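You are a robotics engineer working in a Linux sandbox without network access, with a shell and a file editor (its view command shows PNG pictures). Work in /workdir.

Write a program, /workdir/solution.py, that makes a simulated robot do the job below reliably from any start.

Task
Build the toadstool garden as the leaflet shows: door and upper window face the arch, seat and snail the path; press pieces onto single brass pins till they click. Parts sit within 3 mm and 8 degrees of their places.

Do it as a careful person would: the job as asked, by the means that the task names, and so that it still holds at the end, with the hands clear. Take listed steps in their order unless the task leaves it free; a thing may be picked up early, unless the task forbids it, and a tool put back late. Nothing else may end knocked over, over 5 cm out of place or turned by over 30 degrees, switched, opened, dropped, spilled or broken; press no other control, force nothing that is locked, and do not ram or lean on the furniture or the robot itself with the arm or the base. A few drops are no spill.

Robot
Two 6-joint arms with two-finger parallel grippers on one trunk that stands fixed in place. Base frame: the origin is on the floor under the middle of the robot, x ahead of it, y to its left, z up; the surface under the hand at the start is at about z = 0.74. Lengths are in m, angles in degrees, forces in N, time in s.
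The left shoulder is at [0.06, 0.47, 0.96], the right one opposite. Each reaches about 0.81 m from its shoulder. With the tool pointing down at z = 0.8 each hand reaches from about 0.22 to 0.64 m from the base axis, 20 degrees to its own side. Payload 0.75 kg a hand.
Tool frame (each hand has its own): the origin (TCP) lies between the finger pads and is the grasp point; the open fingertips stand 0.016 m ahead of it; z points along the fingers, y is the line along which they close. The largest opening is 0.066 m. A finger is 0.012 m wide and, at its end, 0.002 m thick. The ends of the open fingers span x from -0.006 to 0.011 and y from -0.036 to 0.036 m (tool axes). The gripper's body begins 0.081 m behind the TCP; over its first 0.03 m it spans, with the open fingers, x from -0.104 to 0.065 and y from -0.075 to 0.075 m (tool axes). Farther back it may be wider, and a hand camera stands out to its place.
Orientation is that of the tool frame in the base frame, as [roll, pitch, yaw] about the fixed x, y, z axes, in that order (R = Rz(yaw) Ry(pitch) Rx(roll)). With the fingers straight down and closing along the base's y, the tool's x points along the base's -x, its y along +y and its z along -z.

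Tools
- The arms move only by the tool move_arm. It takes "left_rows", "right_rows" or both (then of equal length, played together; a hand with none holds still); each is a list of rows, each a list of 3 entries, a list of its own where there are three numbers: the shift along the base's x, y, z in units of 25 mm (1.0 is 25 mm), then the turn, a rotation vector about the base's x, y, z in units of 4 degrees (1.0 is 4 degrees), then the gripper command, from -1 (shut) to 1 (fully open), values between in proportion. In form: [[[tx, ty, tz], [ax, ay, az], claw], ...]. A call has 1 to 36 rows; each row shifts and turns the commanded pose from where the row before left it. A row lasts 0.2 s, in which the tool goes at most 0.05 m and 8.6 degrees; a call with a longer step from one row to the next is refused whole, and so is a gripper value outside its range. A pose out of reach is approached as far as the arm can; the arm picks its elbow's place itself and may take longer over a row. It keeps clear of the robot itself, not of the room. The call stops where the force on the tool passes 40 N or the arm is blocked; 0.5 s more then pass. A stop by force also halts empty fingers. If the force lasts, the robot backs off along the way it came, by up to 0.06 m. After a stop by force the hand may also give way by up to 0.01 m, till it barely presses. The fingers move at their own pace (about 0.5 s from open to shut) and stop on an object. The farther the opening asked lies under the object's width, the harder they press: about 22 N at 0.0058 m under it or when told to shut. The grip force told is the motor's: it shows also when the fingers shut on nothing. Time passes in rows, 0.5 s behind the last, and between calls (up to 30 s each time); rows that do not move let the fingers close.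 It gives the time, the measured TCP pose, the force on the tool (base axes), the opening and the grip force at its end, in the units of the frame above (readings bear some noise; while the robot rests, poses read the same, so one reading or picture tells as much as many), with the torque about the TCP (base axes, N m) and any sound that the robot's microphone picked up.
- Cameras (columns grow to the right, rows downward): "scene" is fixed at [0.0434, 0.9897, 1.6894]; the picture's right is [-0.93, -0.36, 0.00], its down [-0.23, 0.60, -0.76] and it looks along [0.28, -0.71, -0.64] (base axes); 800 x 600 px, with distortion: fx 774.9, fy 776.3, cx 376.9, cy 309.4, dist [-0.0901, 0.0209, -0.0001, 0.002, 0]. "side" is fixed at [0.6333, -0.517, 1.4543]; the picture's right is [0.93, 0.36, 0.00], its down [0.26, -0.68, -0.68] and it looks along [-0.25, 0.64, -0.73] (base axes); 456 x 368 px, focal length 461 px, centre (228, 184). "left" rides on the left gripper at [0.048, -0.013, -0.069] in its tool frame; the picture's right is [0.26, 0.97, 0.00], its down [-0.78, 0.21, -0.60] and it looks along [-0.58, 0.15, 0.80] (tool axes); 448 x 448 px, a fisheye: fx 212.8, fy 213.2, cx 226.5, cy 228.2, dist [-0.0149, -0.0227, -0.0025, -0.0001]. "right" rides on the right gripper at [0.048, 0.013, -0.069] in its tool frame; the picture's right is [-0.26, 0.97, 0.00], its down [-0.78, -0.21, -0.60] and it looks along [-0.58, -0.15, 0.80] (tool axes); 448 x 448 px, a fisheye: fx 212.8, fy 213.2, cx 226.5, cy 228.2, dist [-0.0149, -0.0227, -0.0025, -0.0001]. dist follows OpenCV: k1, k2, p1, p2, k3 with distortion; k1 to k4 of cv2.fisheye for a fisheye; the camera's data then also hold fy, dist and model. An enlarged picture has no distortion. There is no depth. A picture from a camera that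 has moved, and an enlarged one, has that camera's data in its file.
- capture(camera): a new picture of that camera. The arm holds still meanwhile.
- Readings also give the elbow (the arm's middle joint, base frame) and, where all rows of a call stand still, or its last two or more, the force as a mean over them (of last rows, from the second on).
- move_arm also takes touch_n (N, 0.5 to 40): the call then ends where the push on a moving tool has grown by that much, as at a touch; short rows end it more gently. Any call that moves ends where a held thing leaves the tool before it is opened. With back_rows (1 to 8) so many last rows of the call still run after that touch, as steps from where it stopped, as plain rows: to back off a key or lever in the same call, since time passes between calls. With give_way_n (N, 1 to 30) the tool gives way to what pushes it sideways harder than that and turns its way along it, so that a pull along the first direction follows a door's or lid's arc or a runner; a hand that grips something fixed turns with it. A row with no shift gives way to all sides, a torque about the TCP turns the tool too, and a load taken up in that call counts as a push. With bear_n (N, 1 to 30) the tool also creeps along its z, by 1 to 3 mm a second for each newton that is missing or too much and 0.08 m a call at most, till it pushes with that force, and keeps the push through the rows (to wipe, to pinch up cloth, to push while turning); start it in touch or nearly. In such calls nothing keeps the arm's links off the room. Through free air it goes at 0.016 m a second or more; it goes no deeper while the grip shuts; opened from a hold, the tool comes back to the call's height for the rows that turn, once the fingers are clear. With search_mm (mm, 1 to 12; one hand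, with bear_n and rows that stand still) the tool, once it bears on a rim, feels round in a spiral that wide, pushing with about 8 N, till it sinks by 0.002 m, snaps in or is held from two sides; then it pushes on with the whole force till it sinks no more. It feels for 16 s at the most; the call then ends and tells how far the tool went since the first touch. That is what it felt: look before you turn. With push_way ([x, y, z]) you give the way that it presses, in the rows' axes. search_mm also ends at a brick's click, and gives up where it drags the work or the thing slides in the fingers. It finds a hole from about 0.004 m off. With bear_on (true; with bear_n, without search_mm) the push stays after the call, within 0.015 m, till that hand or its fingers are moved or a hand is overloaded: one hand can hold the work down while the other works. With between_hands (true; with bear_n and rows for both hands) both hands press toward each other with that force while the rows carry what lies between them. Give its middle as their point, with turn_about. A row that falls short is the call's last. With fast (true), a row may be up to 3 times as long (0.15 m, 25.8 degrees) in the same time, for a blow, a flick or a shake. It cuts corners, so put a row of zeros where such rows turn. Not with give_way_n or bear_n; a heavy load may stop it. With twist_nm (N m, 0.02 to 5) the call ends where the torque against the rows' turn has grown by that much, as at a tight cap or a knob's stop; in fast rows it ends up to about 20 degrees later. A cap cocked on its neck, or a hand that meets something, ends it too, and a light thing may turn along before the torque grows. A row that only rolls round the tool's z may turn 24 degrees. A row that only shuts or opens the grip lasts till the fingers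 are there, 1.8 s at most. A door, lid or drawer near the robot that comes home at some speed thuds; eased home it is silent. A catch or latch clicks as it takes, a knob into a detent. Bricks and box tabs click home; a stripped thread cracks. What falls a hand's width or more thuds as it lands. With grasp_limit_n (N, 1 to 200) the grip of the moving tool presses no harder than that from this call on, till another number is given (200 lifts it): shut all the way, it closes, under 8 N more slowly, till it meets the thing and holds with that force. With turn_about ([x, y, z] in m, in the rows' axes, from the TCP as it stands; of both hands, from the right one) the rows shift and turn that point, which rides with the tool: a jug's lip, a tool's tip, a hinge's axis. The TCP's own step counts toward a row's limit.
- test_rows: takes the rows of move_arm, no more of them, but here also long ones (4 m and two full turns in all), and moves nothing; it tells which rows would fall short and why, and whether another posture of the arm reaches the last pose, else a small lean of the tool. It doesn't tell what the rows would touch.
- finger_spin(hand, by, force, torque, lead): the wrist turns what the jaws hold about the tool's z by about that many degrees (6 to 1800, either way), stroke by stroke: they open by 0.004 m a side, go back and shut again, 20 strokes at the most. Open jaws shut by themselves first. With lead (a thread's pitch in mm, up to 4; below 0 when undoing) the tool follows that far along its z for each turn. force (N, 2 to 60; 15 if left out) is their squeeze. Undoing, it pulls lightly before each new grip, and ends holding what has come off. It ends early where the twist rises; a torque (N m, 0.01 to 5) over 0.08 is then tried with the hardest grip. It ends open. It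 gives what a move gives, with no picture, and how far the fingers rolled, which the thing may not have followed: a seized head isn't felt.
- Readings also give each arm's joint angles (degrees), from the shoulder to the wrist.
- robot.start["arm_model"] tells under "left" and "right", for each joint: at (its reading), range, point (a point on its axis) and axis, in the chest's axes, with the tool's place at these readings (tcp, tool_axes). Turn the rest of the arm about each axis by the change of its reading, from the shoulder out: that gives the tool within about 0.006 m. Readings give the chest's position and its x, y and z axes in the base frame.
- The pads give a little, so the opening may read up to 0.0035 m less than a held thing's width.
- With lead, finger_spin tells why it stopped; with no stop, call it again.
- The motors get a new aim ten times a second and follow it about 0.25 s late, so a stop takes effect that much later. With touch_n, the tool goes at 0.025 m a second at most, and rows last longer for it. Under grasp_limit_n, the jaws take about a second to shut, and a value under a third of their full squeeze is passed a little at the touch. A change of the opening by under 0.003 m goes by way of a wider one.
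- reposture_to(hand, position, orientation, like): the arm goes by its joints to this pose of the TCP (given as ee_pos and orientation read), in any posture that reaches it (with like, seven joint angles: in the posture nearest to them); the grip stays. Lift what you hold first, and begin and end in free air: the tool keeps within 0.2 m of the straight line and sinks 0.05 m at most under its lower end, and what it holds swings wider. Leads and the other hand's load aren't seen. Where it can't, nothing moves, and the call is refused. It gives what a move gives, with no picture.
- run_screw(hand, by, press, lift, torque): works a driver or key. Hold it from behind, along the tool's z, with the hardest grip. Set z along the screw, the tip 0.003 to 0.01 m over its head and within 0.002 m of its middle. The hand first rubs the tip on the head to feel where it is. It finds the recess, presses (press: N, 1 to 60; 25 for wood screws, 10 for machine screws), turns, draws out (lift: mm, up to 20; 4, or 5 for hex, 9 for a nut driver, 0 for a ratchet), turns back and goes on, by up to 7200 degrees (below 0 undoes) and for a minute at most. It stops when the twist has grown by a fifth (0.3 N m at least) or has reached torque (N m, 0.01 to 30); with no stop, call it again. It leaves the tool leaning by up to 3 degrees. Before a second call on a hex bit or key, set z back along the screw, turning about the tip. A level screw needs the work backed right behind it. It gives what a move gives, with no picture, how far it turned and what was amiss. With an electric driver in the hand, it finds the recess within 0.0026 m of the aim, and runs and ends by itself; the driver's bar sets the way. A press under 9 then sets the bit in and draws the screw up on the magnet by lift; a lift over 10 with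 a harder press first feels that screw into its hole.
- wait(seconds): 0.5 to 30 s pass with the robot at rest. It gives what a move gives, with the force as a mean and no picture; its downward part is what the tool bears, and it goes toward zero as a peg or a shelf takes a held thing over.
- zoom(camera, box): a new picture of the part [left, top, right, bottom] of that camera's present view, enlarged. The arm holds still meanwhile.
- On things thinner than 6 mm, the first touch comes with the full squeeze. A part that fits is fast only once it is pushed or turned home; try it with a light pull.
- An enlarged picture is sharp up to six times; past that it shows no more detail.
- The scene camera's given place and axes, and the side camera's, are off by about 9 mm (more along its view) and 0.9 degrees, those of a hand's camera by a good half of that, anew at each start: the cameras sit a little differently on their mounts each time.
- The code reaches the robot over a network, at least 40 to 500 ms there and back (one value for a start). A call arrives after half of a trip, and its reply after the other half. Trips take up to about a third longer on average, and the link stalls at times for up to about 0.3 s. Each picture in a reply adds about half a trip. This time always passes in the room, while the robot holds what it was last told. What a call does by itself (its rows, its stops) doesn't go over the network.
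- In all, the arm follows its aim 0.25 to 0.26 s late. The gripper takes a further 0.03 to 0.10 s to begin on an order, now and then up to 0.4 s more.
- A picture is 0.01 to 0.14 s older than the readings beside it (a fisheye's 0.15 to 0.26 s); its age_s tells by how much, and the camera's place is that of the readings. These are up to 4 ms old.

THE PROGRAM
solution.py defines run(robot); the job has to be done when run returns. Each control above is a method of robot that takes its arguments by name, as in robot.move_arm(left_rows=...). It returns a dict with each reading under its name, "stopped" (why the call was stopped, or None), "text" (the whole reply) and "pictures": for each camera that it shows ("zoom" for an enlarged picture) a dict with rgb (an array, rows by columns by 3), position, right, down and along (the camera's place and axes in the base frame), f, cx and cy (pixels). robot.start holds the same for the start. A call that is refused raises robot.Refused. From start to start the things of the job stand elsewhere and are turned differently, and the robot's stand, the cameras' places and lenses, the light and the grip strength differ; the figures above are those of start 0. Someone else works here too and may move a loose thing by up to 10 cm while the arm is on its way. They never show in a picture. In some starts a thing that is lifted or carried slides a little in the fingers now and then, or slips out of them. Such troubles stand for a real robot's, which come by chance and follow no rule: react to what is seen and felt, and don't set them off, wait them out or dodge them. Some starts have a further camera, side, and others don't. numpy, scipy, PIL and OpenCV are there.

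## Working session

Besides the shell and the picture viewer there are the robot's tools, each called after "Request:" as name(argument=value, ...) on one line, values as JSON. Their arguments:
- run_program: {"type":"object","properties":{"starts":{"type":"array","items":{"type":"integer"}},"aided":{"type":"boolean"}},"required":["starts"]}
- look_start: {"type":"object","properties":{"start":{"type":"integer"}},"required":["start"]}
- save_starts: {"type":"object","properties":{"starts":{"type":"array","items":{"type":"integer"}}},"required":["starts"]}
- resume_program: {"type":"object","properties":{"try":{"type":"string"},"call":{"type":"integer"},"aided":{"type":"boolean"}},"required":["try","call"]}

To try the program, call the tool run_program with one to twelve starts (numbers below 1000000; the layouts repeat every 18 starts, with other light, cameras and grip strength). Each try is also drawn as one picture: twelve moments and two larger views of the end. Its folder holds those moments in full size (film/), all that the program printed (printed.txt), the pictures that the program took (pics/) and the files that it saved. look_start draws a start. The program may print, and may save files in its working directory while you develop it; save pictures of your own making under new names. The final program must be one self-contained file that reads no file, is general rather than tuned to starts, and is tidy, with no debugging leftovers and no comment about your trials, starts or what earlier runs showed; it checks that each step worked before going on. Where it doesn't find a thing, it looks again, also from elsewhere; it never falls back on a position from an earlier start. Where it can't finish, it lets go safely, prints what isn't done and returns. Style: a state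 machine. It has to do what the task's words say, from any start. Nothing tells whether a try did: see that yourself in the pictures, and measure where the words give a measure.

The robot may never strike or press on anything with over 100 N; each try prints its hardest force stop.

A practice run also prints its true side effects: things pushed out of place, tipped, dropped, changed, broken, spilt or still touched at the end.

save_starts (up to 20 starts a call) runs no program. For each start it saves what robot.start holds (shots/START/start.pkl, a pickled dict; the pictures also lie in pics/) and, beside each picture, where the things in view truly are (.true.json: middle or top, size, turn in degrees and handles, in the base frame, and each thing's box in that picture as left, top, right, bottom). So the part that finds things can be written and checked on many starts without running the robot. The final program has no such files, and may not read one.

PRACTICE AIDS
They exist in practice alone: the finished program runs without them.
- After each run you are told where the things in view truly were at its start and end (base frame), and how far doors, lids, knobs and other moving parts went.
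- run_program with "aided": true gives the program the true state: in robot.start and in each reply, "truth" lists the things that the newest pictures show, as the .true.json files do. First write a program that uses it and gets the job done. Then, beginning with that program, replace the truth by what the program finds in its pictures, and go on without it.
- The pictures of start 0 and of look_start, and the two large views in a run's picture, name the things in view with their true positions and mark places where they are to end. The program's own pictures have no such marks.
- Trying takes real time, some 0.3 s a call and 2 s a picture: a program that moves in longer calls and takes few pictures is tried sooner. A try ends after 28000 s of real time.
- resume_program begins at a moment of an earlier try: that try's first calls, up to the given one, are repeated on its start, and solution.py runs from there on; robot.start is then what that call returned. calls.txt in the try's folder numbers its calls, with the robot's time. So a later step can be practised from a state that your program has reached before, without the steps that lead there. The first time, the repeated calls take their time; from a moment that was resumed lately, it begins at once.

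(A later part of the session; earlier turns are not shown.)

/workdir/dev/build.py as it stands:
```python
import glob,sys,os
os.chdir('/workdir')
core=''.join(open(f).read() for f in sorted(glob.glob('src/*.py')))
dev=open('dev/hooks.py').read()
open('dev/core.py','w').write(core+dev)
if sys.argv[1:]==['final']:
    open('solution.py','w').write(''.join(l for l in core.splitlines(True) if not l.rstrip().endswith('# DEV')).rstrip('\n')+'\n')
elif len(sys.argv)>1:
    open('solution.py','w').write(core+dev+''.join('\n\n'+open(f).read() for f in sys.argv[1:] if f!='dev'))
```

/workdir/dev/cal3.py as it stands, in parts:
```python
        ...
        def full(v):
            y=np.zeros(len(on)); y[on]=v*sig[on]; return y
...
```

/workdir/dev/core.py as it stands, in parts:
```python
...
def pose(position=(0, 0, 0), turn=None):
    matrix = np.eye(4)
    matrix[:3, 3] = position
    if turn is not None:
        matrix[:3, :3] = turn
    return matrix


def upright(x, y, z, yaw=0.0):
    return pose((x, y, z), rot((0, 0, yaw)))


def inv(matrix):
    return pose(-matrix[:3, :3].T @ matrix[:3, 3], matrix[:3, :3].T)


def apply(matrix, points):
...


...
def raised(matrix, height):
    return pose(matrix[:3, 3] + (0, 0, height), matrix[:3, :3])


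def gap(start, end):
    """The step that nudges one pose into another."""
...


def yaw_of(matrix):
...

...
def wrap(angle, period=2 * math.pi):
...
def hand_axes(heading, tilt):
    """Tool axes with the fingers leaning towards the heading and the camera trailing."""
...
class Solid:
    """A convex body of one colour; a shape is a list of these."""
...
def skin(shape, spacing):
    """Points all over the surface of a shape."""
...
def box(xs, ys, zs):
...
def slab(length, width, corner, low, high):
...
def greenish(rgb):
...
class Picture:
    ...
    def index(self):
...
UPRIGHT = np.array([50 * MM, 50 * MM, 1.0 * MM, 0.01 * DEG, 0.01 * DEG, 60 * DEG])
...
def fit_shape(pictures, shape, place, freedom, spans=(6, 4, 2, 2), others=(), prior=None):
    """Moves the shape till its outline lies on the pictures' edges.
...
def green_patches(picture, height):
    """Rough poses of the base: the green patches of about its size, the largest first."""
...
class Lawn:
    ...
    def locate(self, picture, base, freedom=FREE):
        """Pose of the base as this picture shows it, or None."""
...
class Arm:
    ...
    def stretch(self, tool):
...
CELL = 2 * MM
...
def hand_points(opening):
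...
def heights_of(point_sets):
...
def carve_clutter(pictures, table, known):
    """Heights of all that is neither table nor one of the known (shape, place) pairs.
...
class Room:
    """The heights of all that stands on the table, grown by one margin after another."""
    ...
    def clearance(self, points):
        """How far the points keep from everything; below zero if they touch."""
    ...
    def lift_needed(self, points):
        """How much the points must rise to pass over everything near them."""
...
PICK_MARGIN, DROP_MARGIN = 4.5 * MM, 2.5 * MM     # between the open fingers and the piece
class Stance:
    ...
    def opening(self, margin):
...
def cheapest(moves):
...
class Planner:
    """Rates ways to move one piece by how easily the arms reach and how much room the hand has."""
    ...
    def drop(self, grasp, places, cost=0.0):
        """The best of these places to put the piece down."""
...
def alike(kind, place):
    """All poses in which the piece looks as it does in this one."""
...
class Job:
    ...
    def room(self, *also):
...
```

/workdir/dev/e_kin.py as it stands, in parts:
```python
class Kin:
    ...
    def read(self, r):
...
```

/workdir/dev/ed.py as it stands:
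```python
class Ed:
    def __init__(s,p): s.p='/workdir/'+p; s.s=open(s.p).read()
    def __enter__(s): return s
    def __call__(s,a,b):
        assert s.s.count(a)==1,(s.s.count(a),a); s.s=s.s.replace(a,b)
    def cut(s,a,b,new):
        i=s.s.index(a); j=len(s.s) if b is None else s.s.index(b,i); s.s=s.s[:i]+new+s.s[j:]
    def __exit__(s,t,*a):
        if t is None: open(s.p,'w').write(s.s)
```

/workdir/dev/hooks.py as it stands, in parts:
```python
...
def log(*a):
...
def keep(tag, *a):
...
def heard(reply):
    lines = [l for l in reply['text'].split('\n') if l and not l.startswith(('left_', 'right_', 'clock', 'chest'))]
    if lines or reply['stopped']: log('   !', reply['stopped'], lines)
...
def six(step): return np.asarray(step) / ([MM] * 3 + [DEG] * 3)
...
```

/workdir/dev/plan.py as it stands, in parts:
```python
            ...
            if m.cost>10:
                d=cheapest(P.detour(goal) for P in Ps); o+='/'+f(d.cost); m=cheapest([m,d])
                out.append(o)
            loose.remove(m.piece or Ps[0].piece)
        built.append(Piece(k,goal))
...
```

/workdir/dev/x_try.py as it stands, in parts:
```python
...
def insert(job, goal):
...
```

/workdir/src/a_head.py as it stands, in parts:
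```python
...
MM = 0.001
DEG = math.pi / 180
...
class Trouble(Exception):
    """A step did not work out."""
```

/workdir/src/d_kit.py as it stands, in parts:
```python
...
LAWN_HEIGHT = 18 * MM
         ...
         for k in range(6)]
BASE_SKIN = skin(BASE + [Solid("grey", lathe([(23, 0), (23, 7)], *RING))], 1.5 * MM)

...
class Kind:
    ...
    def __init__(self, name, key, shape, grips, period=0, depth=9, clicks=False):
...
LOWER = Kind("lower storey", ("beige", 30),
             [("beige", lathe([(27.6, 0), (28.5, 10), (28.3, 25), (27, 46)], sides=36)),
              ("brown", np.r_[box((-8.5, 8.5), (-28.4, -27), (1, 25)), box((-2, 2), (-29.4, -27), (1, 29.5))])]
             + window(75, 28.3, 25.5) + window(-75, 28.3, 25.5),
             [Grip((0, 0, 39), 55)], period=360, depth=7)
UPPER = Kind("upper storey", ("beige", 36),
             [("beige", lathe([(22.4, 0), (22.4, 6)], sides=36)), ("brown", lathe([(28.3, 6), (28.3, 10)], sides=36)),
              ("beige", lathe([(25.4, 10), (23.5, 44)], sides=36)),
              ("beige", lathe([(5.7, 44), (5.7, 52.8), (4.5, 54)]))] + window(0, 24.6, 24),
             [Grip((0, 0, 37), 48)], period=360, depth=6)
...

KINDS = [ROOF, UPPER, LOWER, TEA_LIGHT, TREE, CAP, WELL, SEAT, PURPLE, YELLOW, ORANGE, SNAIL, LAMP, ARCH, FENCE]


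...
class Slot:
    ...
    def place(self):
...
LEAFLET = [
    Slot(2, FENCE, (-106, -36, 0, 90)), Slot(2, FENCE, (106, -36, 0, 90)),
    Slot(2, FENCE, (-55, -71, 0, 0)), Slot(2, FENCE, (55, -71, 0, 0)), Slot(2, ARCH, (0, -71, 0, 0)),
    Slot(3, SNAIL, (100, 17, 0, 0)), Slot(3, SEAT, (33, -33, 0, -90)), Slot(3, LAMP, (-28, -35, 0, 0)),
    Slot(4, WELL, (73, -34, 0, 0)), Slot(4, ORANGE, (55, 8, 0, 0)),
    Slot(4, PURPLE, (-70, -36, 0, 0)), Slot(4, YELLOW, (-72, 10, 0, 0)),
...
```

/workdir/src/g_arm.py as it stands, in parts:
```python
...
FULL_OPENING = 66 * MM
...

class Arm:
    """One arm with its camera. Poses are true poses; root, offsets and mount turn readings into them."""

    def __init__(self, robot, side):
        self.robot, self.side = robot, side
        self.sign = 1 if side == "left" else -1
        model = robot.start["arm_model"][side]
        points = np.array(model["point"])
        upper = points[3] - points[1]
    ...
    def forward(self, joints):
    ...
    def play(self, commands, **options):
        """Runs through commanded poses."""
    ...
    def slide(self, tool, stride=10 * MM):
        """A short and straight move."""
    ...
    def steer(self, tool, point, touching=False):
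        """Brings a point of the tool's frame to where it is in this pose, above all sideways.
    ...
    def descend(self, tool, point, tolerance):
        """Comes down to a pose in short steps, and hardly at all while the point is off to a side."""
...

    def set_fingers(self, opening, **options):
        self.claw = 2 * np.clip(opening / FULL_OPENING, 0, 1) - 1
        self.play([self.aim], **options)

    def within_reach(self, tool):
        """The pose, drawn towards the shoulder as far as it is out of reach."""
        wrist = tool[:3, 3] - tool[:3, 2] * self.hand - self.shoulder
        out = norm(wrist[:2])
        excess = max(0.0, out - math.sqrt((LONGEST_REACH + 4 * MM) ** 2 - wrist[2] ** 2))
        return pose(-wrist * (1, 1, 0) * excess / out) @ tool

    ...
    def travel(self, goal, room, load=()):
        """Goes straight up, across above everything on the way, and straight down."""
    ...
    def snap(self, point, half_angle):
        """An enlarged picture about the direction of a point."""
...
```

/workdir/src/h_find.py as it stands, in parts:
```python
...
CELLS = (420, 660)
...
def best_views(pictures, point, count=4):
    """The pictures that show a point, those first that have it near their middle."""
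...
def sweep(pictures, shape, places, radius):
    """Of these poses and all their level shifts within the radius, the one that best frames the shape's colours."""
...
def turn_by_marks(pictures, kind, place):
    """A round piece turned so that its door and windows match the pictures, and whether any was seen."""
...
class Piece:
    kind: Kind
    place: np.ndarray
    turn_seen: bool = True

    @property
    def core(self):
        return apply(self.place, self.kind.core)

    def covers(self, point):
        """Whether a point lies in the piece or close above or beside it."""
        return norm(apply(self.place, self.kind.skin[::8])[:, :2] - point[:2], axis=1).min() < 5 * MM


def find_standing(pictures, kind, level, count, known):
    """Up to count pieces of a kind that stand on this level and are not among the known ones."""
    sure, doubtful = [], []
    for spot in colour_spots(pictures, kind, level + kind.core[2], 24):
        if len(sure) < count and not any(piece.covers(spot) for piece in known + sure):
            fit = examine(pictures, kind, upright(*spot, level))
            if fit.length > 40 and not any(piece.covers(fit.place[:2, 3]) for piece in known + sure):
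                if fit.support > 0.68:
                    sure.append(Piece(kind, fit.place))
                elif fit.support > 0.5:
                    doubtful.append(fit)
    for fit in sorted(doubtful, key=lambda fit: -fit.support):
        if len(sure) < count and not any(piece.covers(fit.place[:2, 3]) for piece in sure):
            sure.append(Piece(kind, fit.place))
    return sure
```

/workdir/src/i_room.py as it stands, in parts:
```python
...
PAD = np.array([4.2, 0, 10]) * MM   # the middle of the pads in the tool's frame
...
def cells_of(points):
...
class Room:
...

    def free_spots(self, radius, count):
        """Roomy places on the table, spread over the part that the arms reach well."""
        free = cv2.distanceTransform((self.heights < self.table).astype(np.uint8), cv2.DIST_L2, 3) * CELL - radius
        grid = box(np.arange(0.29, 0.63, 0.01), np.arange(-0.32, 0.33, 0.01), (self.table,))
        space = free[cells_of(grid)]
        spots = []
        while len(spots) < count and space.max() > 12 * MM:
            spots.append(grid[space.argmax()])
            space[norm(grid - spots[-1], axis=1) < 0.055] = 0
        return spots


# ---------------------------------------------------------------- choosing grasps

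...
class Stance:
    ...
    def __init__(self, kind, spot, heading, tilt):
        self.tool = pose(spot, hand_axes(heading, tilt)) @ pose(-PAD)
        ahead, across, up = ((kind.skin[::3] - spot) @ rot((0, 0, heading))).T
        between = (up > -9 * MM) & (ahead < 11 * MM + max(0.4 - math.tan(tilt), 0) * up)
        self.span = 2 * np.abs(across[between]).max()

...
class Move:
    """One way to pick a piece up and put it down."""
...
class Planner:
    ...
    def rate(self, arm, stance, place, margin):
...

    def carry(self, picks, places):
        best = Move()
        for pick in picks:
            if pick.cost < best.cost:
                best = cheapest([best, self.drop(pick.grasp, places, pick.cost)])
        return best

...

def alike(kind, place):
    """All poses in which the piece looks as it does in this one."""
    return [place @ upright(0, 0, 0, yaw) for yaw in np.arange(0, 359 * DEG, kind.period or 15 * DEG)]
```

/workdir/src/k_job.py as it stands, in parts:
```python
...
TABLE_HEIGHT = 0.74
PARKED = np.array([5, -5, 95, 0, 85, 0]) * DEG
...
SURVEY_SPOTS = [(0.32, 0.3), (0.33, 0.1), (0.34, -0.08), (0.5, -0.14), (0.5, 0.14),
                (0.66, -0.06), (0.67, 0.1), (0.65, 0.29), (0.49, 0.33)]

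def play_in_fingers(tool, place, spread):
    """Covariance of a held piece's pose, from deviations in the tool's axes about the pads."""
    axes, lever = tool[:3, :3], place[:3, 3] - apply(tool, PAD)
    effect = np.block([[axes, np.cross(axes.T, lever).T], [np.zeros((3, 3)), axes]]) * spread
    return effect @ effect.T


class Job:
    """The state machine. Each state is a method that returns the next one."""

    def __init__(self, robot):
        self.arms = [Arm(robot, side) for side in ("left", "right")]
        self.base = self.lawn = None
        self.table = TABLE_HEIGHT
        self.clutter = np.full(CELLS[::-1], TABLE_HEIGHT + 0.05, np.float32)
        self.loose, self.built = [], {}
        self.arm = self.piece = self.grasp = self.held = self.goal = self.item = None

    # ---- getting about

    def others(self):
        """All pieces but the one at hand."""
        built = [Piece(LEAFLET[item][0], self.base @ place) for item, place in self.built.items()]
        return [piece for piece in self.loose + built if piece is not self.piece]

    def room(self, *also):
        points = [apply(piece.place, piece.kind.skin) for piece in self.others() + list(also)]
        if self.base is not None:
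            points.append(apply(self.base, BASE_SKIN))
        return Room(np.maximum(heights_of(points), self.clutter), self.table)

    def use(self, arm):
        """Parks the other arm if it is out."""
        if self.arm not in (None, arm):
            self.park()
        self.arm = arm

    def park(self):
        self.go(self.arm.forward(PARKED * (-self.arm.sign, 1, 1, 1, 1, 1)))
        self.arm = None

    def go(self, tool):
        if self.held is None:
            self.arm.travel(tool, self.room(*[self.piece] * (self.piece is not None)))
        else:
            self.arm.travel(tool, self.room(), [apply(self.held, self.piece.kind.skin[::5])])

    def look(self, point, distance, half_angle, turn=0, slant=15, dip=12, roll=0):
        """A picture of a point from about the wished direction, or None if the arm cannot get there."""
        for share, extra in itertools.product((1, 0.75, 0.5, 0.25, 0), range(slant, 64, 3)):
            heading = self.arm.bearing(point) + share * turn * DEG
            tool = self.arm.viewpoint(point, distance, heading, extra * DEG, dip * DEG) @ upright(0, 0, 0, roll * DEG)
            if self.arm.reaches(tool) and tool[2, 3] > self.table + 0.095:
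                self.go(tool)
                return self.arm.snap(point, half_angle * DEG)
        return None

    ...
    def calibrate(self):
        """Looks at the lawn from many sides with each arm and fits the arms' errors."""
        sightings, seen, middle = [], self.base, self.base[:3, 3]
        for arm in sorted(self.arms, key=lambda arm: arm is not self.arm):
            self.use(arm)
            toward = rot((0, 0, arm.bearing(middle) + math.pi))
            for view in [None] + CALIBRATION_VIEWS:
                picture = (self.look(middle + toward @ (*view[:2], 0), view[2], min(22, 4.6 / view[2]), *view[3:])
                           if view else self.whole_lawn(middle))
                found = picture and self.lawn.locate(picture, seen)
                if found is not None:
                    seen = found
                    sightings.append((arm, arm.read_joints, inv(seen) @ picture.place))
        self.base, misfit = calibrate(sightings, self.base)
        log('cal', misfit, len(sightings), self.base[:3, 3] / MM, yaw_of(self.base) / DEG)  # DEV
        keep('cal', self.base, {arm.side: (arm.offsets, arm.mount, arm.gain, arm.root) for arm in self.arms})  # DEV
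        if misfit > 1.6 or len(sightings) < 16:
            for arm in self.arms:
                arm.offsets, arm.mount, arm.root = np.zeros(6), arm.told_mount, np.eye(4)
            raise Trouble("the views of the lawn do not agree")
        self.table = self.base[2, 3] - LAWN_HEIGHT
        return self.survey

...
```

```bash
cd /workdir/dev && python - <<'EOF'
import re
s=open('plan.py').read()
s=s.replace("                out.append(o)\n","""                if m.cost==math.inf:
                    P=Ps[0]; G=P.grasps; pl=P.piece.place
                    st=sorted((g.arm.stretch(raised(pl@g.before.tool,0.03)),P.room.clearance(apply(pl@g.before.tool,hand_points(g.before.opening(PICK_MARGIN)))),g.arm.side) for g in G)
                    dr=cheapest(P.drop(g,alike(k,goal),g.cost) for g in G)
                    o+=f' [{(pl[:2,3]/MM).round()} picks {len(P.picks)} drop {dr.cost:.0f} stretch {[(round(a*1000),round(b*1000),c[0]) for a,b,c in st[:40:8]]}]'
                out.append(o)
""")
open('plan.py','w').write(s)
EOF
python plan.py 0 1 2 4 6 11 15
```

```text
0 2s se--/-- [[572. -52.] picks 13 drop 2 stretch [(514, 14, 'r'), (566, 4, 'r'), (592, 8, 'r'), (614, 4, 'l'), (623, 14, 'r')]]
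1 2s sn--/-- [[626.  -6.] picks 0 drop 1 stretch [(589, 0, 'r'), (621, 4, 'l'), (638, 4, 'r'), (654, 14, 'r'), (671, 8, 'r')]] se--/6
2 4s ar--/8 se--/9 pu--/-- [[ 494. -196.] picks 118 drop 1 stretch [(353, 14, 'r'), (385, 14, 'r'), (413, 14, 'r'), (434, 14, 'r'), (452, 14, 'r')]]
4 5s fe--/4 ar--/3 sn--/-- [[657. -77.] picks 2 drop 0 stretch [(565, 14, 'r'), (616, 2, 'r'), (645, 14, 'r'), (669, 14, 'r'), (690, 14, 'l')]] se--/-- [[ 405. -182.] picks 44 drop 1 stretch [(290, 14, 'r'), (318, 10, 'r'), (349, 14, 'r'), (391, 14, 'r'), (447, 14, 'r')]] we--/-- [[ 434. -133.] picks 124 drop 4 stretch [(345, 14, 'r'), (374, 10, 'r'), (403, 14, 'r'), (427, 14, 'r'), (441, 14, 'r')]]
6 4s fe11/7 pu--/5 ye--/-- [[ 611. -159.] picks 37 drop 0 stretch [(471, 14, 'r'), (504, 14, 'r'), (532, 14, 'r'), (550, 14, 'r'), (570, 14, 'r')]]
11 3s sn--/3 se--/-- [[653. -74.] picks 5 drop 1 stretch [(554, 14, 'r'), (606, 14, 'r'), (640, 14, 'r'), (655, 8, 'l'), (678, 14, 'r')]]
15 3s ye--/-- [[ 646. -199.] picks 30 drop 0 stretch [(484, 14, 'r'), (516, 14, 'r'), (545, 14, 'r'), (563, 14, 'r'), (582, 14, 'r')]]
```

```bash
cd /workdir && cat > /tmp/e4.py <<'EOF'
import sys; sys.path.insert(0,'/workdir/dev')
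from ed import Ed
with Ed('src/i_room.py') as e:
    e.cut("    def carry(self", "def alike", '''    def carry(self, picks, places, limit=math.inf):
        best = Move()
        for pick in picks:
            if pick.cost < min(best.cost, limit):
                best = cheapest([best, self.drop(pick.grasp, places, pick.cost)])
        return best

    def direct(self, slot, goal):
        """The best way straight to the piece's place in the garden."""
        return replace(self.carry(self.picks, alike(slot.kind, goal)), slot=slot)

    def distinct(self, moves):
        """The possible moves, best first; for a round piece just one for each arm and tilt."""
        chosen = {}
        for move in sorted(moves, key=lambda move: move.cost):
            if move.cost < math.inf:
                grasp = move.grasp
                chosen.setdefault(grasp if self.piece.kind.period else (grasp.arm, grasp.after.tilt), move)
        return list(chosen.values())

    def detour(self, goal=None, wanted=lambda place: True):
        """The best way to a wanted place on the table, and from there with a new grasp to the goal, if any."""
        kind, best = self.piece.kind, Move()
        firsts = self.distinct(self.picks)
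        if goal is not None:
            lasts = self.distinct(self.drop(grasp, alike(kind, goal), grasp.cost) for grasp in self.grasps)
        for spot in self.room.free_spots(kind.radius, 16):
            turns = [upright(*spot, yaw * DEG) for yaw in range(0, 360, 20)]
            for places in [[place] for place in turns] if kind.period else [turns]:
                move = self.carry(firsts, list(filter(wanted, places)), best.cost)
                if move.cost < best.cost and goal is not None:
                    move.cost += min((last.cost + self.rate(last.grasp.arm, last.grasp.before, place, PICK_MARGIN)
                                      for last in lasts if move.cost + last.cost < best.cost for place in places),
                                     default=math.inf)
                best = cheapest([best, move])
        return best


''')
    e("        self.tool = pose(spot, hand_axes(heading, tilt)) @ pose(-PAD)\n","        self.tool, self.tilt = pose(spot, hand_axes(heading, tilt)) @ pose(-PAD), tilt\n")
EOF
python /tmp/e4.py; python dev/build.py; cd dev; python plan.py $(seq 0 17) | awk 'NF>2'
```

```text
0 2s se--/-- [[572. -52.] picks 13 drop 2 stretch [(514, 14, 'r'), (566, 4, 'r'), (592, 8, 'r'), (614, 4, 'l'), (623, 14, 'r')]]
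1 2s sn--/-- [[626.  -6.] picks 0 drop 1 stretch [(589, 0, 'r'), (621, 4, 'l'), (638, 4, 'r'), (654, 14, 'r'), (671, 8, 'r')]] se--/6
2 3s ar--/8 se--/9 pu--/-- [[ 494. -196.] picks 118 drop 1 stretch [(353, 14, 'r'), (385, 14, 'r'), (413, 14, 'r'), (434, 14, 'r'), (452, 14, 'r')]]
4 4s fe--/4 ar--/3 sn--/10 se--/-- [[ 405. -182.] picks 44 drop 1 stretch [(290, 14, 'r'), (318, 10, 'r'), (349, 14, 'r'), (391, 14, 'r'), (447, 14, 'r')]] we--/-- [[ 434. -133.] picks 124 drop 4 stretch [(345, 14, 'r'), (374, 10, 'r'), (403, 14, 'r'), (427, 14, 'r'), (441, 14, 'r')]]
6 3s fe11/7 pu--/4 ye--/5
7 2s or11/5
9 3s ye10/5 up--/12
11 3s sn--/3 se--/-- [[653. -74.] picks 5 drop 1 stretch [(554, 14, 'r'), (606, 14, 'r'), (640, 14, 'r'), (655, 8, 'l'), (678, 14, 'r')]]
12 3s or11/9
13 1s se--/6
15 2s ye--/6
16 3s se--/7
```

```bash
cd /workdir/dev && python - <<'EOF'
s=open('plan.py').read()
s=s.replace("o+=f' [{(pl[:2,3]/MM).round()} picks {len(P.picks)} drop {dr.cost:.0f} stretch {[(round(a*1000),round(b*1000),c[0]) for a,b,c in st[:40:8]]}]'",
"o+=f' [{(pl[:2,3]/MM).round()} goal {(goal[:2,3]/MM).round()} picks {set((m.grasp.arm.side[0],round(m.grasp.after.tilt/DEG)) for m in P.picks)} drops {set((g.arm.side[0],round(g.after.tilt/DEG)) for g in G if P.drop(g,alike(k,goal)).cost<1e9)} spots {[(x[:2]*100).round().astype(int).tolist() for x in P.room.free_spots(k.radius,16)]} sh {arms[1].shoulder}]'")
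open('plan.py','w').write(s)
EOF
python plan.py 0 2 4
```

```text
0 3s se--/-- [[572. -52.] goal [451.  76.] picks {('r', 40), ('r', 46), ('r', 30), ('r', 52)} drops {('l', 0), ('l', 10)} spots [[43, -32], [37, -32], [49, -32], [46, -27], [29, -32], [55, -32], [40, -27], [46, -21], [33, -28], [61, -32], [52, -27], [49, -16], [36, -23], [43, -16], [58, -27], [52, -21]] sh [ 0.06 -0.47  0.96]]
2 4s ar--/8 se--/9 pu--/-- [[ 494. -196.] goal [447. 137.] picks {('r', 52), ('r', 0), ('r', 40), ('r', 46), ('r', 30), ('r', 20), ('r', 10)} drops {('l', 40), ('l', 46), ('l', 30), ('l', 20), ('l', 10), ('l', 0)} spots [[62, -32], [54, -32], [46, -32], [40, -32], [58, -28], [29, -32], [50, -28], [62, -24], [43, -27], [35, -29], [54, -24], [47, -23], [29, -26], [38, -24], [58, -20], [42, -20]] sh [ 0.06 -0.47  0.96]]
4 6s fe--/4 ar--/3 sn--/10 se--/-- [[ 405. -182.] goal [510. 102.] picks {('r', 52), ('r', 0), ('r', 40), ('r', 46), ('r', 30), ('r', 20), ('r', 10)} drops {('l', 40), ('l', 46), ('l', 30), ('l', 52), ('l', 20), ('l', 10), ('l', 0)} spots [[62, -32], [56, -32], [62, -26], [50, -32], [38, -32], [62, -20], [44, -32], [32, -32], [56, -26], [50, -26], [56, -20], [38, -26], [62, -14], [29, 32], [44, -26], [29, -27]] sh [ 0.06 -0.47  0.96]] we--/-- [[ 434. -133.] goal [511. 142.] picks {('l', 40), ('l', 46), ('r', 52), ('l', 52), ('r', 0), ('r', 40), ('r', 46), ('r', 30), ('r', 20), ('r', 10)} drops {('l', 0), ('l', 30), ('l', 20), ('l', 10)} spots [[62, -32], [56, -32], [50, -32], [62, -26], [44, -32], [53, -27], [47, -27], [38, -32], [57, -23], [62, -20], [50, -22], [32, -32], [44, -22], [41, -27], [35, -27], [57, -17]] sh [ 0.06 -0.47  0.96]]
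```

```bash
cd /workdir && cat > /tmp/e5.py <<'EOF'
import sys; sys.path.insert(0,'/workdir/dev')
from ed import Ed
with Ed('src/i_room.py') as e:
    e.cut("    def free_spots(", "# ---------------------------------------------------------------- choosing", '''    def free_spots(self, radius):
        """(cost, point) of the roomiest place in each part of the table and of the lawn."""
        spots = []
        for level, cost in ((self.table, 0), (self.table + LAWN_HEIGHT, 3)):
            flat = np.abs(np.maximum(self.heights, self.table) - level) < 2 * MM
            space = cv2.distanceTransform(flat.astype(np.uint8), cv2.DIST_L2, 3) * CELL - radius
            for x, y in itertools.product(np.arange(0.28, 0.6, 0.08), np.arange(-0.32, 0.3, 0.08)):
                points = box(np.linspace(x, x + 0.075, 16), np.linspace(y, y + 0.075, 16), (level,))
                spaces = space[cells_of(points)]
                if spaces.max() > 7 * MM:
                    spots.append((cost + (12 * MM / spaces.max()) ** 2, points[spaces.argmax()]))
        return sorted(spots, key=lambda spot: spot[0])


''')
    e("for spot in self.room.free_spots(kind.radius, 16):","for cost, spot in self.room.free_spots(kind.radius):")
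    e("list(filter(wanted, places)), best.cost)\n","list(filter(wanted, places)), best.cost - cost)\n                move.cost += cost\n")
s=open('/workdir/dev/plan.py').read().replace("spots {[(x[:2]*100).round().astype(int).tolist() for x in P.room.free_spots(k.radius,16)]} sh {arms[1].shoulder}","").replace("o+='/'+f(d.cost);","o+='/'+f(d.cost)+('L' if d.place is not None and d.place[2,3]>0.75 else '');")
open('/workdir/dev/plan.py','w').write(s)
EOF
python /tmp/e5.py; python dev/build.py; cd dev; python plan.py $(seq 0 17) | awk 'NF>2'
```

```text
0 3s se--/6
1 3s sn--/-- [[626.  -6.] goal [499. -38.] picks set() drops {('l', 40), ('l', 46), ('r', 40), ('r', 46), ('r', 30), ('l', 52), ('r', 20), ('r', 52)} ] se--/6
2 4s ar--/8 se--/5 pu--/2
4 6s fe--/4 ar--/3 sn--/10 se--/2 we--/4
6 4s fe11/7 pu--/3 ye--/1
7 3s or11/5
9 3s ye10/0 up--/12
11 3s sn--/2 se--/8
12 2s or11/9
13 2s se--/5
15 2s ye--/1
16 2s se--/7
```

```bash
cd /workdir && cat > /tmp/e6.py <<'EOF'
import sys; sys.path.insert(0,'/workdir/dev')
from ed import Ed
with Ed('src/k_job.py') as e:
    e.cut("    def __init__(self, robot):", "    def look(self", '''    def __init__(self, robot):
        self.arms = tuple(Arm(robot, side) for side in ("left", "right"))
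        self.base = self.lawn = None
        self.calibrated = False
        self.table = TABLE_HEIGHT
        self.clutter = np.full(CELLS[::-1], TABLE_HEIGHT + 0.06, np.float32)
        self.loose = []
        self.built = {}         # slot: the piece's pose on the base
        self.arm = None         # the arm that is out
        self.move = None        # the move under way
        self.held = None        # the piece's pose in the tool's frame
        self.tries = self.troubles = 0

    # ---- getting about

    def pieces(self):
        return self.loose + [Piece(slot.kind, self.base @ place) for slot, place in self.built.items()]

    def room(self, without=None):
        points = [apply(piece.place, piece.kind.skin) for piece in self.pieces() if piece is not without]
        if self.base is not None:
            points.append(apply(self.base, BASE_SKIN))
        return Room(np.maximum(heights_of(points), self.clutter), self.table)

    def planner(self, piece):
        return Planner(self.room(piece), self.arms, piece)

    def use(self, arm):
        """Parks the other arm if it is out."""
        if self.arm not in (None, arm):
            self.park()
        self.arm = arm

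    def park(self):
        self.go(self.arm.forward(PARKED * (-self.arm.sign, 1, 1, 1, 1, 1)))
        self.arm = None

    def load(self):
        """Points of what the hand holds, in the tool's frame."""
        return [] if self.held is None else [apply(self.held, self.move.piece.kind.skin[::5])]

    def go(self, tool):
        self.arm.travel(self.arm.within_reach(tool), self.room(), self.load())

''')
    e.cut("        self.table = self.base[2, 3] - LAWN_HEIGHT", None, '''        self.table, self.calibrated = self.base[2, 3] - LAWN_HEIGHT, True
        return self.survey

    def survey(self):
        """Looks over the whole table: where the base and the loose pieces are, and what else stands there."""
        pictures = []
        for arm in sorted(self.arms, key=lambda arm: arm is not self.arm):
            self.use(arm)
            arm.claw = 1.0
            pictures += [self.look(np.array([x, y * arm.sign, self.table + 0.01]), 0.33, 24, slant=27)
                         for x, y in SURVEY_SPOTS]
        pictures = [picture for picture in pictures if picture]
        self.relocate_base(pictures)
        self.list_loose(pictures)
        known = [(piece.kind.shape, piece.place) for piece in self.pieces()] + [(PLINTH, self.base)]
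        self.clutter = carve_clutter(pictures, self.table, known)
        log('survey', len(self.loose), [(p.kind.name[:4], *(p.place[:2, 3] / MM).round().astype(int).tolist(), round(yaw_of(p.place) / DEG)) for p in self.loose])  # DEV
        keep('survey', [(p.kind.name, p.place) for p in self.loose], self.base, {LEAFLET.index(s): p for s, p in self.built.items()})  # DEV
        return self.choose

    def relocate_base(self, pictures):
        for picture in sorted(pictures, key=lambda picture: -greenish(picture.rgb).mean())[:4]:
            patches = [patch @ upright(0, 0, 0, yaw) for patch in green_patches(picture, self.base[2, 3])
                       for yaw in (0, math.pi)]
            for guess in [self.base] + patches:
                found = self.lawn.locate(picture, guess, ON_TABLE)
                if found is not None:
                    self.base = upright(*found[:2, 3], self.table + LAWN_HEIGHT, yaw_of(found))
                    return
        raise Trouble("the garden base was not seen")

    def list_loose(self, pictures):
        """Keeps the pieces that stand where they were and looks for the others."""
        earlier, self.loose = self.loose, []
        for piece in earlier:
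            fit = fit_shape(best_views(pictures, piece.core), piece.kind.shape, piece.place, UPRIGHT, (4, 2))
            if fit.support > 0.6 and norm(gap(piece.place, fit.place)[:3]) < 3 * MM:
                self.loose.append(piece)
        for level, kind in itertools.product((self.table, self.base[2, 3]), KINDS):
            count = sum(slot.kind is kind for slot in LEAFLET) - sum(piece.kind is kind for piece in self.pieces())
            if count > 0:
                self.loose += find_standing(pictures, kind, level, count, self.pieces())
        for piece in self.loose:
            if not piece.turn_seen:
                piece.place, piece.turn_seen = turn_by_marks(pictures, piece.kind, piece.place)

    # ---- states: one piece after another

    def choose(self):
        """Chooses the next piece and the way to bring it to its place."""
        missing = [slot for slot in LEAFLET if slot not in self.built]
        if not missing:
            return self.finish
        due = [slot for slot in missing if slot.step == missing[0].step]
        for kind in dict.fromkeys(slot.kind for slot in due):
            self.move = self.plan([slot for slot in due if slot.kind is kind])
            if self.move.cost < math.inf:
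                self.use(self.move.grasp.arm)
                g = self.move.grasp; log('ITEM', kind.name, self.move.slot.spot if self.move.slot else 'aside', 'from', self.move.piece.place[:2, 3] / MM, g.arm.side, g.spot / MM, 'tilt', g.after.tilt / DEG, 'head', yaw_of(g.before.tool @ pose(turn=hand_axes(0, g.after.tilt).T)) / DEG, 'cost', self.move.cost)  # DEV
                return self.approach
        raise Trouble("no way was found to fetch the " + due[0].kind.name)

    def plan(self, slots):
        planners = [self.planner(piece) for piece in self.loose if piece.kind is slots[0].kind]
        goals = [self.base @ slot.place for slot in slots]
        move = cheapest(planner.direct(slot, goal) for planner in planners if planner.piece.turn_seen
                        for slot, goal in zip(slots, goals))
        if move.cost > 9:
            for planner in planners:
                piece = planner.piece
                detour = planner.detour(goals[0], lambda place: piece.turn_seen or place[0, 1] > 0.85)
                if detour.cost + 5 + 10 * piece.detours < move.cost:
                    move = detour
        return move

    def approach(self):
        """Takes a close look at the piece from just above it."""
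        arm, piece, stance = self.arm, self.move.piece, self.move.grasp.before
        arm.claw = claw_for(stance.opening(PICK_MARGIN))
        self.go(raised(piece.place @ stance.tool, self.headroom(piece.place)))
        picture = arm.snap(piece.core, 22 * DEG)
        rough = sweep([picture], piece.kind.shape, [piece.place], 6 * MM)
        fit = fit_shape([picture], piece.kind.shape, rough, standing(piece.kind), (8, 4, 2, 2))
        keep('look', piece.kind.name, fit.place); log('  look', fit.support, six(gap(piece.place, fit.place)))  # DEV
        if fit.support < 0.42:
            self.loose.remove(piece)
            raise Trouble("the " + piece.kind.name + " is not where it was")
        change, piece.place = gap(piece.place, fit.place), fit.place
        return self.pick if norm(change[:2]) < 4 * MM and abs(change[5]) < 8 * DEG else self.choose

    def headroom(self, place):
        """How far the hand has to rise from its grasp to clear the piece."""
        top = apply(place, self.move.piece.kind.skin)[:, 2].max()
        return top - apply(place, self.move.grasp.spot)[2] + 0.024

    def pick(self):
        arm, piece, grasp = self.arm, self.move.piece, self.move.grasp
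        tool = piece.place @ grasp.before.tool
        if not arm.descend(tool, PAD, 1.2 * MM):
            raise Trouble("the hand does not get down to the " + piece.kind.name)
        log('  down', six(gap(tool, arm.tool)))  # DEV
        arm.set_fingers(0)
        log('  shut', arm.opening / MM, grasp.width / MM, six(gap(tool, arm.tool)))  # DEV
        if abs(arm.opening + MM - grasp.width) > 3 * MM:
            arm.set_fingers(grasp.before.opening(PICK_MARGIN))
            raise Trouble("the fingers missed the " + piece.kind.name)
        self.held = inv(arm.tool) @ tool @ inv(grasp.after.tool)
        self.held[1, 3] -= apply(self.held, grasp.spot)[1]
        self.loose.remove(piece)
        self.tries = 0
        arm.slide(raised(arm.tool, 0.012))
        return self.carry

    def holding(self, place, height=0.0):
        """The tool's pose that holds the piece at some height over a place."""
        return raised(place, height) @ inv(self.held)

    def carry(self):
        """Brings the piece over its place, clear of everything there."""
        move = self.move
        points = apply(self.holding(move.place), np.vstack([hand_points(self.arm.opening), *self.load()]))
        self.go(self.holding(move.place, max(self.room().lift_needed(points), move.piece.kind.depth + 0.014)))
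        planned = move.place
        self.take_aim(np.array([2, 0.4, 2, 2, 4, 3]))
        change = gap(planned, move.place)
        if norm(change[:2]) > 5 * MM or abs(change[5]) > 4 * DEG:
            raise Trouble("the garden base has moved")
        return self.insert if move.slot else self.set_down

    def take_aim(self, spread):
        """One picture tells how the piece lies in the fingers and where its place is."""
        arm, move, kind = self.arm, self.move, self.move.piece.kind
        if arm.opening < move.grasp.width - 5 * MM:
            raise Trouble("the " + kind.name + " has slipped out")
        place = arm.tool @ self.held
        picture = arm.snap(apply(place, kind.core * 0.3), 27 * DEG)
        freedom = play_in_fingers(arm.tool, place, spread * np.repeat([MM, DEG], 3))
        fit = fit_shape([picture], kind.shape, place, freedom, (12, 6, 3, 2, 2))
        pad = lambda h: h @ pose(move.grasp.spot); keep('held', kind.name, fit.place); log('  held', fit.support, fit.length, six(gap(pad(self.held), pad(inv(arm.tool) @ fit.place))), arm.opening / MM)  # DEV
        if fit.support > 0.3:
            self.held = inv(arm.tool) @ fit.place
        if move.slot:
            self.find_place(picture)
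        if not kind.period:
            move.place = move.place @ upright(0, 0, 0, wrap(yaw_of(arm.tool @ self.held) - yaw_of(move.place)))

    def find_place(self, picture):
        """Corrects the piece's place by the lawn, or by the part of the house that it goes onto."""
        move = self.move
        own = inv(self.base) @ move.place
        base = self.lawn.locate(picture, self.base, ON_TABLE)
        log('  lawn', None if base is None else six(gap(move.place, base @ own))); keep('lawn', base, own)  # DEV
        if base is not None:
            self.base = upright(*base[:2, 3], self.base[2, 3], yaw_of(base))
            move.place = upright(*(base @ own)[:3, 3], yaw_of(base @ own))

    def insert(self):
        """Lowers the piece onto its pins, or lifts it for another try if it stays on top of them."""
        arm, move, depth = self.arm, self.move, self.move.piece.kind.depth
        arm.slide(self.holding(move.place, depth + 0.011))
        self.take_aim(np.array([1, 0.3, 1, 1, 2, 1]))
        foot = self.held[:3, 3]
        place = pose(PROBES[self.tries]) @ move.place
        arm.descend(self.holding(place, depth + 1.5 * MM), foot, 0.4 * MM)
        log('  over', six(gap(place, arm.tool @ self.held)))  # DEV
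        arm.clicked = False
        for height in np.linspace(depth - MM, 0, 4):
            arm.steer(self.holding(place, height), foot, touching=True)
            if self.height() > height + 1.8 * MM:
                break
        log('  in', six(gap(place, arm.tool @ self.held)), arm.clicked)  # DEV
        return self.press if self.height() < depth - 3 * MM else self.retry

    def height(self):
        """How high the held piece is over its place."""
        return (self.arm.tool @ self.held)[2, 3] - self.move.place[2, 3]

    def press(self):
        """Presses the piece home, till it clicks if it goes onto a single brass pin."""
        arm, kind = self.arm, self.move.piece.kind
        for force in (4, 8, 12, 16) if kind.clicks else (3, 6, 9):
            if arm.clicked:
                break
            arm.press(self.held[:3, 3], force)
            log('  press', force, six(gap(self.move.place, arm.tool @ self.held)), arm.clicked)  # DEV
            if not kind.clicks and self.height() < 0.8 * MM:
                break
        arm.press(self.held[:3, 3], 0)
        self.take_aim(np.array([1.5, 0.3, 1.5, 1, 3, 1]))
        log(' SEATED', kind.name, self.tries, six(gap(self.move.place, arm.tool @ self.held)), arm.clicked)  # DEV
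        seated = arm.clicked if kind.clicks else self.height() < 2 * MM
        return self.release if seated else self.retry

    def retry(self):
        self.arm.press(self.held[:3, 3], 0)
        self.tries += 1
        log('  RETRY')  # DEV
        if self.tries == len(PROBES):
            raise Trouble("the " + self.move.piece.kind.name + " does not go into its place")
        self.arm.slide(self.holding(self.move.place, self.move.piece.kind.depth + 0.02), 3 * MM)
        return self.insert

    def set_down(self):
        """Stands the piece on a free spot."""
        arm, move = self.arm, self.move
        arm.slide(self.holding(move.place, 0.012))
        arm.descend(self.holding(move.place, 1.5 * MM), self.held[:3, 3], 1.5 * MM)
        arm.steer(self.holding(move.place, -1.2 * MM), self.held[:3, 3], touching=True)
        arm.press(self.held[:3, 3], 0)
        move.piece.detours += 1
        return self.release

    def release(self):
        arm, move = self.arm, self.move
        arm.set_fingers(move.grasp.after.opening(DROP_MARGIN))
        if move.slot:
            self.built[move.slot] = inv(self.base) @ move.place
        else:
            place = arm.tool @ self.held
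            move.piece.place = upright(*place[:2, 3], move.place[2, 3], yaw_of(place))
            self.loose.append(move.piece)
        self.held = None
        top = arm.within_reach(raised(arm.tool, self.headroom(move.place)))
        arm.slide(top)
        log('  left', six(gap(top, arm.tool)))  # DEV
        return self.check if move.slot else self.choose if move.piece.turn_seen else self.survey

    def check(self):
        """Makes sure that the piece has stayed in its place."""
        move, kind = self.move, self.move.piece.kind
        picture = self.arm.snap(apply(move.place, kind.core), 24 * DEG)
        self.find_place(picture)
        fit = fit_shape([picture], kind.shape, move.place, SEATED if kind.period else SEATED * (1, 1, 1, 1, 1, 1e-3), (12, 6, 3, 2))
        keep('check', kind.name, fit.place); log(' CHECK', kind.name, fit.support, six(gap(move.place, fit.place)))  # DEV
        return self.choose

    # ---- states: troubles and the end

    def after(self, trouble):
        """The state that follows a trouble."""
        print("trouble:", trouble)
        log('TROUBLE', trouble)  # DEV
        self.troubles += 1
        if self.troubles > MOST_TROUBLES + 3:
            return self.report
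        if self.held is not None:
            return self.put_aside
        if self.troubles > MOST_TROUBLES:
            return self.finish
        return self.survey if self.calibrated else self.start

    def put_aside(self):
        """Frees the hand: stands the piece somewhere, if it is still held."""
        arm, move = self.arm, self.move
        if arm.opening < move.grasp.width - 5 * MM:
            self.held = None
            return self.survey
        planner = self.planner(move.piece)
        planner.picks = [Move(0, move.grasp)]
        self.move = planner.detour()
        return self.carry

    def finish(self):
        if self.arm:
            self.park()
        return self.report

    def report(self):
        missing = [slot.kind.name for slot in LEAFLET if slot not in self.built]
        print("not in place: " + ", ".join(missing) if missing else "the garden is built")


def run(robot):
    job = Job(robot)
    state = job.start
    while state:
        try:
            state = state()
        except (Trouble, robot.Refused) as trouble:
            state = job.after(trouble)
''')
    e('''

def play_in_fingers''','''# Where to aim beside a pin, try after try.
PROBES = np.array([(0, 0, 0), (0, 0, 0), (1.2, 0, 0), (-0.6, 1, 0), (-0.6, -1, 0)]) * MM
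MOST_TROUBLES = 6
ON_TABLE = np.array([20 * MM, 20 * MM, 1 * MM, 0.3 * DEG, 0.3 * DEG, 5 * DEG])
SEATED = np.array([1 * MM, 1 * MM, 4 * MM, 3 * DEG, 3 * DEG, 3 * DEG])


def standing(kind):
    """How far a standing piece may be from where it was seen before."""
    return np.array([5 * MM, 5 * MM, 0.5 * MM, 0.01 * DEG, 0.01 * DEG, (6 if kind.period else 0.01) * DEG])


def play_in_fingers''')
with Ed('src/g_arm.py') as e:
    e.cut("    def set_fingers(", "    def within_reach", '''    def set_fingers(self, opening):
        self.claw = claw_for(opening)
        self.play([self.aim])

''')
    e("class Arm:", '''def claw_for(opening):
    return 2 * opening / FULL_OPENING - 1


class Arm:''')
with Ed('src/h_find.py') as e:
    e("    turn_seen: bool = True\n","    turn_seen: bool = True\n    detours: int = 0\n")
    e("sure.append(Piece(kind, fit.place))\n                elif","sure.append(Piece(kind, fit.place, kind not in STOREYS))\n                elif")
    e("            sure.append(Piece(kind, fit.place))\n    return","            sure.append(Piece(kind, fit.place, kind not in STOREYS))\n    return")
with Ed('src/d_kit.py') as e:
    e("BASE_SKIN = ",'PLINTH = [Solid("brown", slab(240, 170, 18, -18, 0))]\nBASE_SKIN = ')
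    e("\nKINDS = [","\nSTOREYS = (LOWER, UPPER)\nKINDS = [")
with Ed('dev/hooks.py') as e:
    e("'clock', 'chest')","'clock', 'chest', 'left joints', 'right joints')")
EOF
python /tmp/e6.py; python dev/build.py dev; python -c "import sys; sys.path.insert(0,'dev'); import core"
```

```text
(no output)
```

Request:
run_program(starts=[32,24,25])

```text
start 32: the program ran to its end; ended at 993 s after 570 calls; force stops 0; side effects: none; picture: runs/015_start32/film.png
truly, at the start (base frame, m): garden base middle [0.482, -0.088, 0.753], turned -90.0 degrees; picket fence middle [0.309, -0.157, 0.755], turned 32.0 degrees; picket fence middle [0.291, -0.359, 0.755], turned -83.0 degrees; picket fence middle [0.327, -0.225, 0.755], turned 164.0 degrees; picket fence middle [0.576, -0.327, 0.755], turned 103.0 degrees; rose arch middle [0.52, -0.254, 0.768], turned -53.0 degrees; blue garden seat middle [0.448, -0.258, 0.755], turned 83.0 degrees; orange snail middle [0.621, -0.096, 0.756], turned -125.0 degrees; battery tea light middle [0.373, -0.292, 0.757], turned -99.0 degrees; lower cottage storey middle [0.318, 0.158, 0.763], turned 153.0 degrees; upper cottage storey middle [0.468, 0.104, 0.767], turned -108.0 degrees; red cottage roof middle [0.619, 0.131, 0.771], turned -90.0 degrees; stone well middle [0.628, -0.148, 0.75], turned 74.0 degrees; tiny yellow toadstool middle [0.607, -0.233, 0.758], turned -94.0 degrees; tiny purple toadstool middle [0.296, -0.105, 0.758], turned -156.0 degrees; tiny orange toadstool middle [0.289, -0.299, 0.758], turned 145.0 degrees
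truly, at the end (base frame, m): garden base middle [0.482, -0.088, 0.753], turned -90.0 degrees; picket fence middle [0.446, -0.194, 0.773], turned 0.0 degrees; picket fence middle [0.446, 0.018, 0.773], turned 0.0 degrees; picket fence middle [0.411, -0.143, 0.773], turned 90.0 degrees; picket fence middle [0.411, -0.033, 0.773], turned -90.0 degrees; rose arch middle [0.411, -0.088, 0.786], turned 90.0 degrees; blue garden seat middle [0.448, -0.258, 0.755], turned 83.0 degrees; orange snail middle [0.625, -0.097, 0.756], turned -125.0 degrees; battery tea light middle [0.373, -0.292, 0.757], turned -99.0 degrees; lower cottage storey middle [0.318, 0.158, 0.763], turned 153.0 degrees; upper cottage storey middle [0.468, 0.104, 0.767], turned -108.0 degrees; red cottage roof middle [0.619, 0.131, 0.771], turned -90.0 degrees; stone well middle [0.628, -0.148, 0.75], turned 74.0 degrees; tiny yellow toadstool middle [0.607, -0.233, 0.758], turned -94.0 degrees; tiny purple toadstool middle [0.296, -0.105, 0.758], turned -156.0 degrees; tiny orange toadstool middle [0.289, -0.299, 0.758], turned 145.0 degrees
trouble: the fingers missed the snail
trouble: the fingers missed the snail
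trouble: the fingers missed the snail
trouble: the fingers missed the snail
trouble: the fingers missed the snail
trouble: the fingers missed the snail
trouble: the fingers missed the snail
not in place: snail, seat, lamp, well, orange toadstool, purple toadstool, yellow toadstool, tea light, tree, tree, lower storey, upper storey, roof, small cap
cpu 53 shots 182

start 24: the program ran to its end; ended at 1037 s after 602 calls; force stops 0; side effects: none; picture: runs/015_start24/film.png
truly, at the start (base frame, m): garden base middle [0.482, 0.062, 0.753], turned -90.0 degrees; picket fence middle [0.336, -0.148, 0.755], turned -14.0 degrees; picket fence middle [0.403, -0.162, 0.755], turned 48.0 degrees; picket fence middle [0.64, 0.05, 0.755], turned -79.0 degrees; picket fence middle [0.355, 0.013, 0.755], turned 127.0 degrees; rose arch middle [0.487, -0.122, 0.768], turned -84.0 degrees; blue garden seat middle [0.498, -0.191, 0.755], turned 101.0 degrees; orange snail middle [0.366, 0.075, 0.756], turned -85.0 degrees; battery tea light middle [0.416, 0.321, 0.757], turned -167.0 degrees; lower cottage storey middle [0.383, 0.245, 0.763], turned -58.0 degrees; upper cottage storey middle [0.512, 0.319, 0.767], turned -101.0 degrees; red cottage roof middle [0.622, 0.26, 0.771], turned -178.0 degrees; stone well middle [0.372, -0.097, 0.75], turned -59.0 degrees; tiny yellow toadstool middle [0.611, -0.159, 0.758], turned 107.0 degrees; tiny purple toadstool middle [0.661, -0.195, 0.758], turned -87.0 degrees; tiny orange toadstool middle [0.64, -0.044, 0.758], turned -56.0 degrees
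truly, at the end (base frame, m): garden base middle [0.485, 0.064, 0.753], turned -91.0 degrees; picket fence middle [0.448, -0.042, 0.773], turned -1.0 degrees; picket fence middle [0.45, 0.17, 0.773], turned -1.0 degrees; picket fence middle [0.414, 0.12, 0.773], turned -91.0 degrees; picket fence middle [0.414, 0.01, 0.773], turned 89.0 degrees; rose arch middle [0.419, 0.065, 0.787], turned -91.0 degrees; blue garden seat middle [0.498, -0.191, 0.755], turned 101.0 degrees; orange snail middle [0.37, 0.072, 0.756], turned -96.0 degrees; battery tea light middle [0.416, 0.321, 0.757], turned -167.0 degrees; lower cottage storey middle [0.383, 0.245, 0.763], turned -58.0 degrees; upper cottage storey middle [0.512, 0.319, 0.767], turned -101.0 degrees; red cottage roof middle [0.622, 0.26, 0.771], turned -178.0 degrees; stone well middle [0.372, -0.097, 0.75], turned -59.0 degrees; tiny yellow toadstool middle [0.611, -0.159, 0.758], turned 107.0 degrees; tiny purple toadstool middle [0.661, -0.195, 0.758], turned -87.0 degrees; tiny orange toadstool middle [0.64, -0.044, 0.758], turned -56.0 degrees
trouble: the fingers missed the snail
trouble: the fingers missed the snail
trouble: the fingers missed the snail
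trouble: the fingers missed the snail
trouble: the fingers missed the snail
trouble: the fingers missed the snail
trouble: the fingers missed the snail
not in place: snail, seat, lamp, well, orange toadstool, purple toadstool, yellow toadstool, tea light, tree, tree, lower storey, upper storey, roof, small cap
cpu 57 shots 187

start 25: the program ran to its end; ended at 966 s after 672 calls; force stops 0; side effects: none; picture: runs/015_start25/film.png
truly, at the start (base frame, m): garden base middle [0.482, 0.012, 0.753], turned -90.0 degrees; picket fence middle [0.605, -0.177, 0.755], turned -84.0 degrees; picket fence middle [0.467, -0.247, 0.755], turned 20.0 degrees; picket fence middle [0.605, -0.087, 0.755], turned 75.0 degrees; picket fence middle [0.306, -0.216, 0.755], turned 129.0 degrees; rose arch middle [0.53, -0.147, 0.768], turned -81.0 degrees; blue garden seat middle [0.549, -0.281, 0.755], turned -93.0 degrees; orange snail middle [0.426, -0.14, 0.756], turned -137.0 degrees; battery tea light middle [0.49, 0.208, 0.757], turned 59.0 degrees; lower cottage storey middle [0.344, 0.015, 0.763], turned 16.0 degrees; upper cottage storey middle [0.365, 0.211, 0.767], turned 139.0 degrees; red cottage roof middle [0.603, 0.258, 0.771], turned 4.0 degrees; stone well middle [0.391, -0.205, 0.75], turned -54.0 degrees; tiny yellow toadstool middle [0.344, -0.08, 0.758], turned -178.0 degrees; tiny purple toadstool middle [0.544, -0.223, 0.758], turned -116.0 degrees; tiny orange toadstool middle [0.607, 0.026, 0.758], turned 13.0 degrees
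truly, at the end (base frame, m): garden base middle [0.482, 0.012, 0.753], turned -90.0 degrees; picket fence middle [0.446, 0.118, 0.773], turned 180.0 degrees; picket fence middle [0.446, -0.094, 0.773], turned 0.0 degrees; picket fence middle [0.411, 0.067, 0.773], turned 89.0 degrees; picket fence middle [0.411, -0.043, 0.773], turned 90.0 degrees; rose arch middle [0.411, 0.013, 0.786], turned -90.0 degrees; blue garden seat middle [0.549, -0.281, 0.755], turned -93.0 degrees; orange snail middle [0.43, -0.137, 0.756], turned -137.0 degrees; battery tea light middle [0.49, 0.208, 0.757], turned 59.0 degrees; lower cottage storey middle [0.344, 0.015, 0.763], turned 16.0 degrees; upper cottage storey middle [0.365, 0.211, 0.767], turned 139.0 degrees; red cottage roof middle [0.603, 0.258, 0.771], turned 4.0 degrees; stone well middle [0.391, -0.205, 0.75], turned -54.0 degrees; tiny yellow toadstool middle [0.344, -0.08, 0.758], turned -178.0 degrees; tiny purple toadstool middle [0.544, -0.223, 0.758], turned -116.0 degrees; tiny orange toadstool middle [0.607, 0.026, 0.758], turned 13.0 degrees
trouble: the fingers missed the snail
trouble: the fingers missed the snail
trouble: the fingers missed the snail
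trouble: the fingers missed the snail
trouble: the fingers missed the snail
trouble: the fingers missed the snail
trouble: the fingers missed the snail
not in place: snail, seat, lamp, well, orange toadstool, purple toadstool, yellow toadstool, tea light, tree, tree, lower storey, upper storey, roof, small cap
cpu 58 shots 189
```

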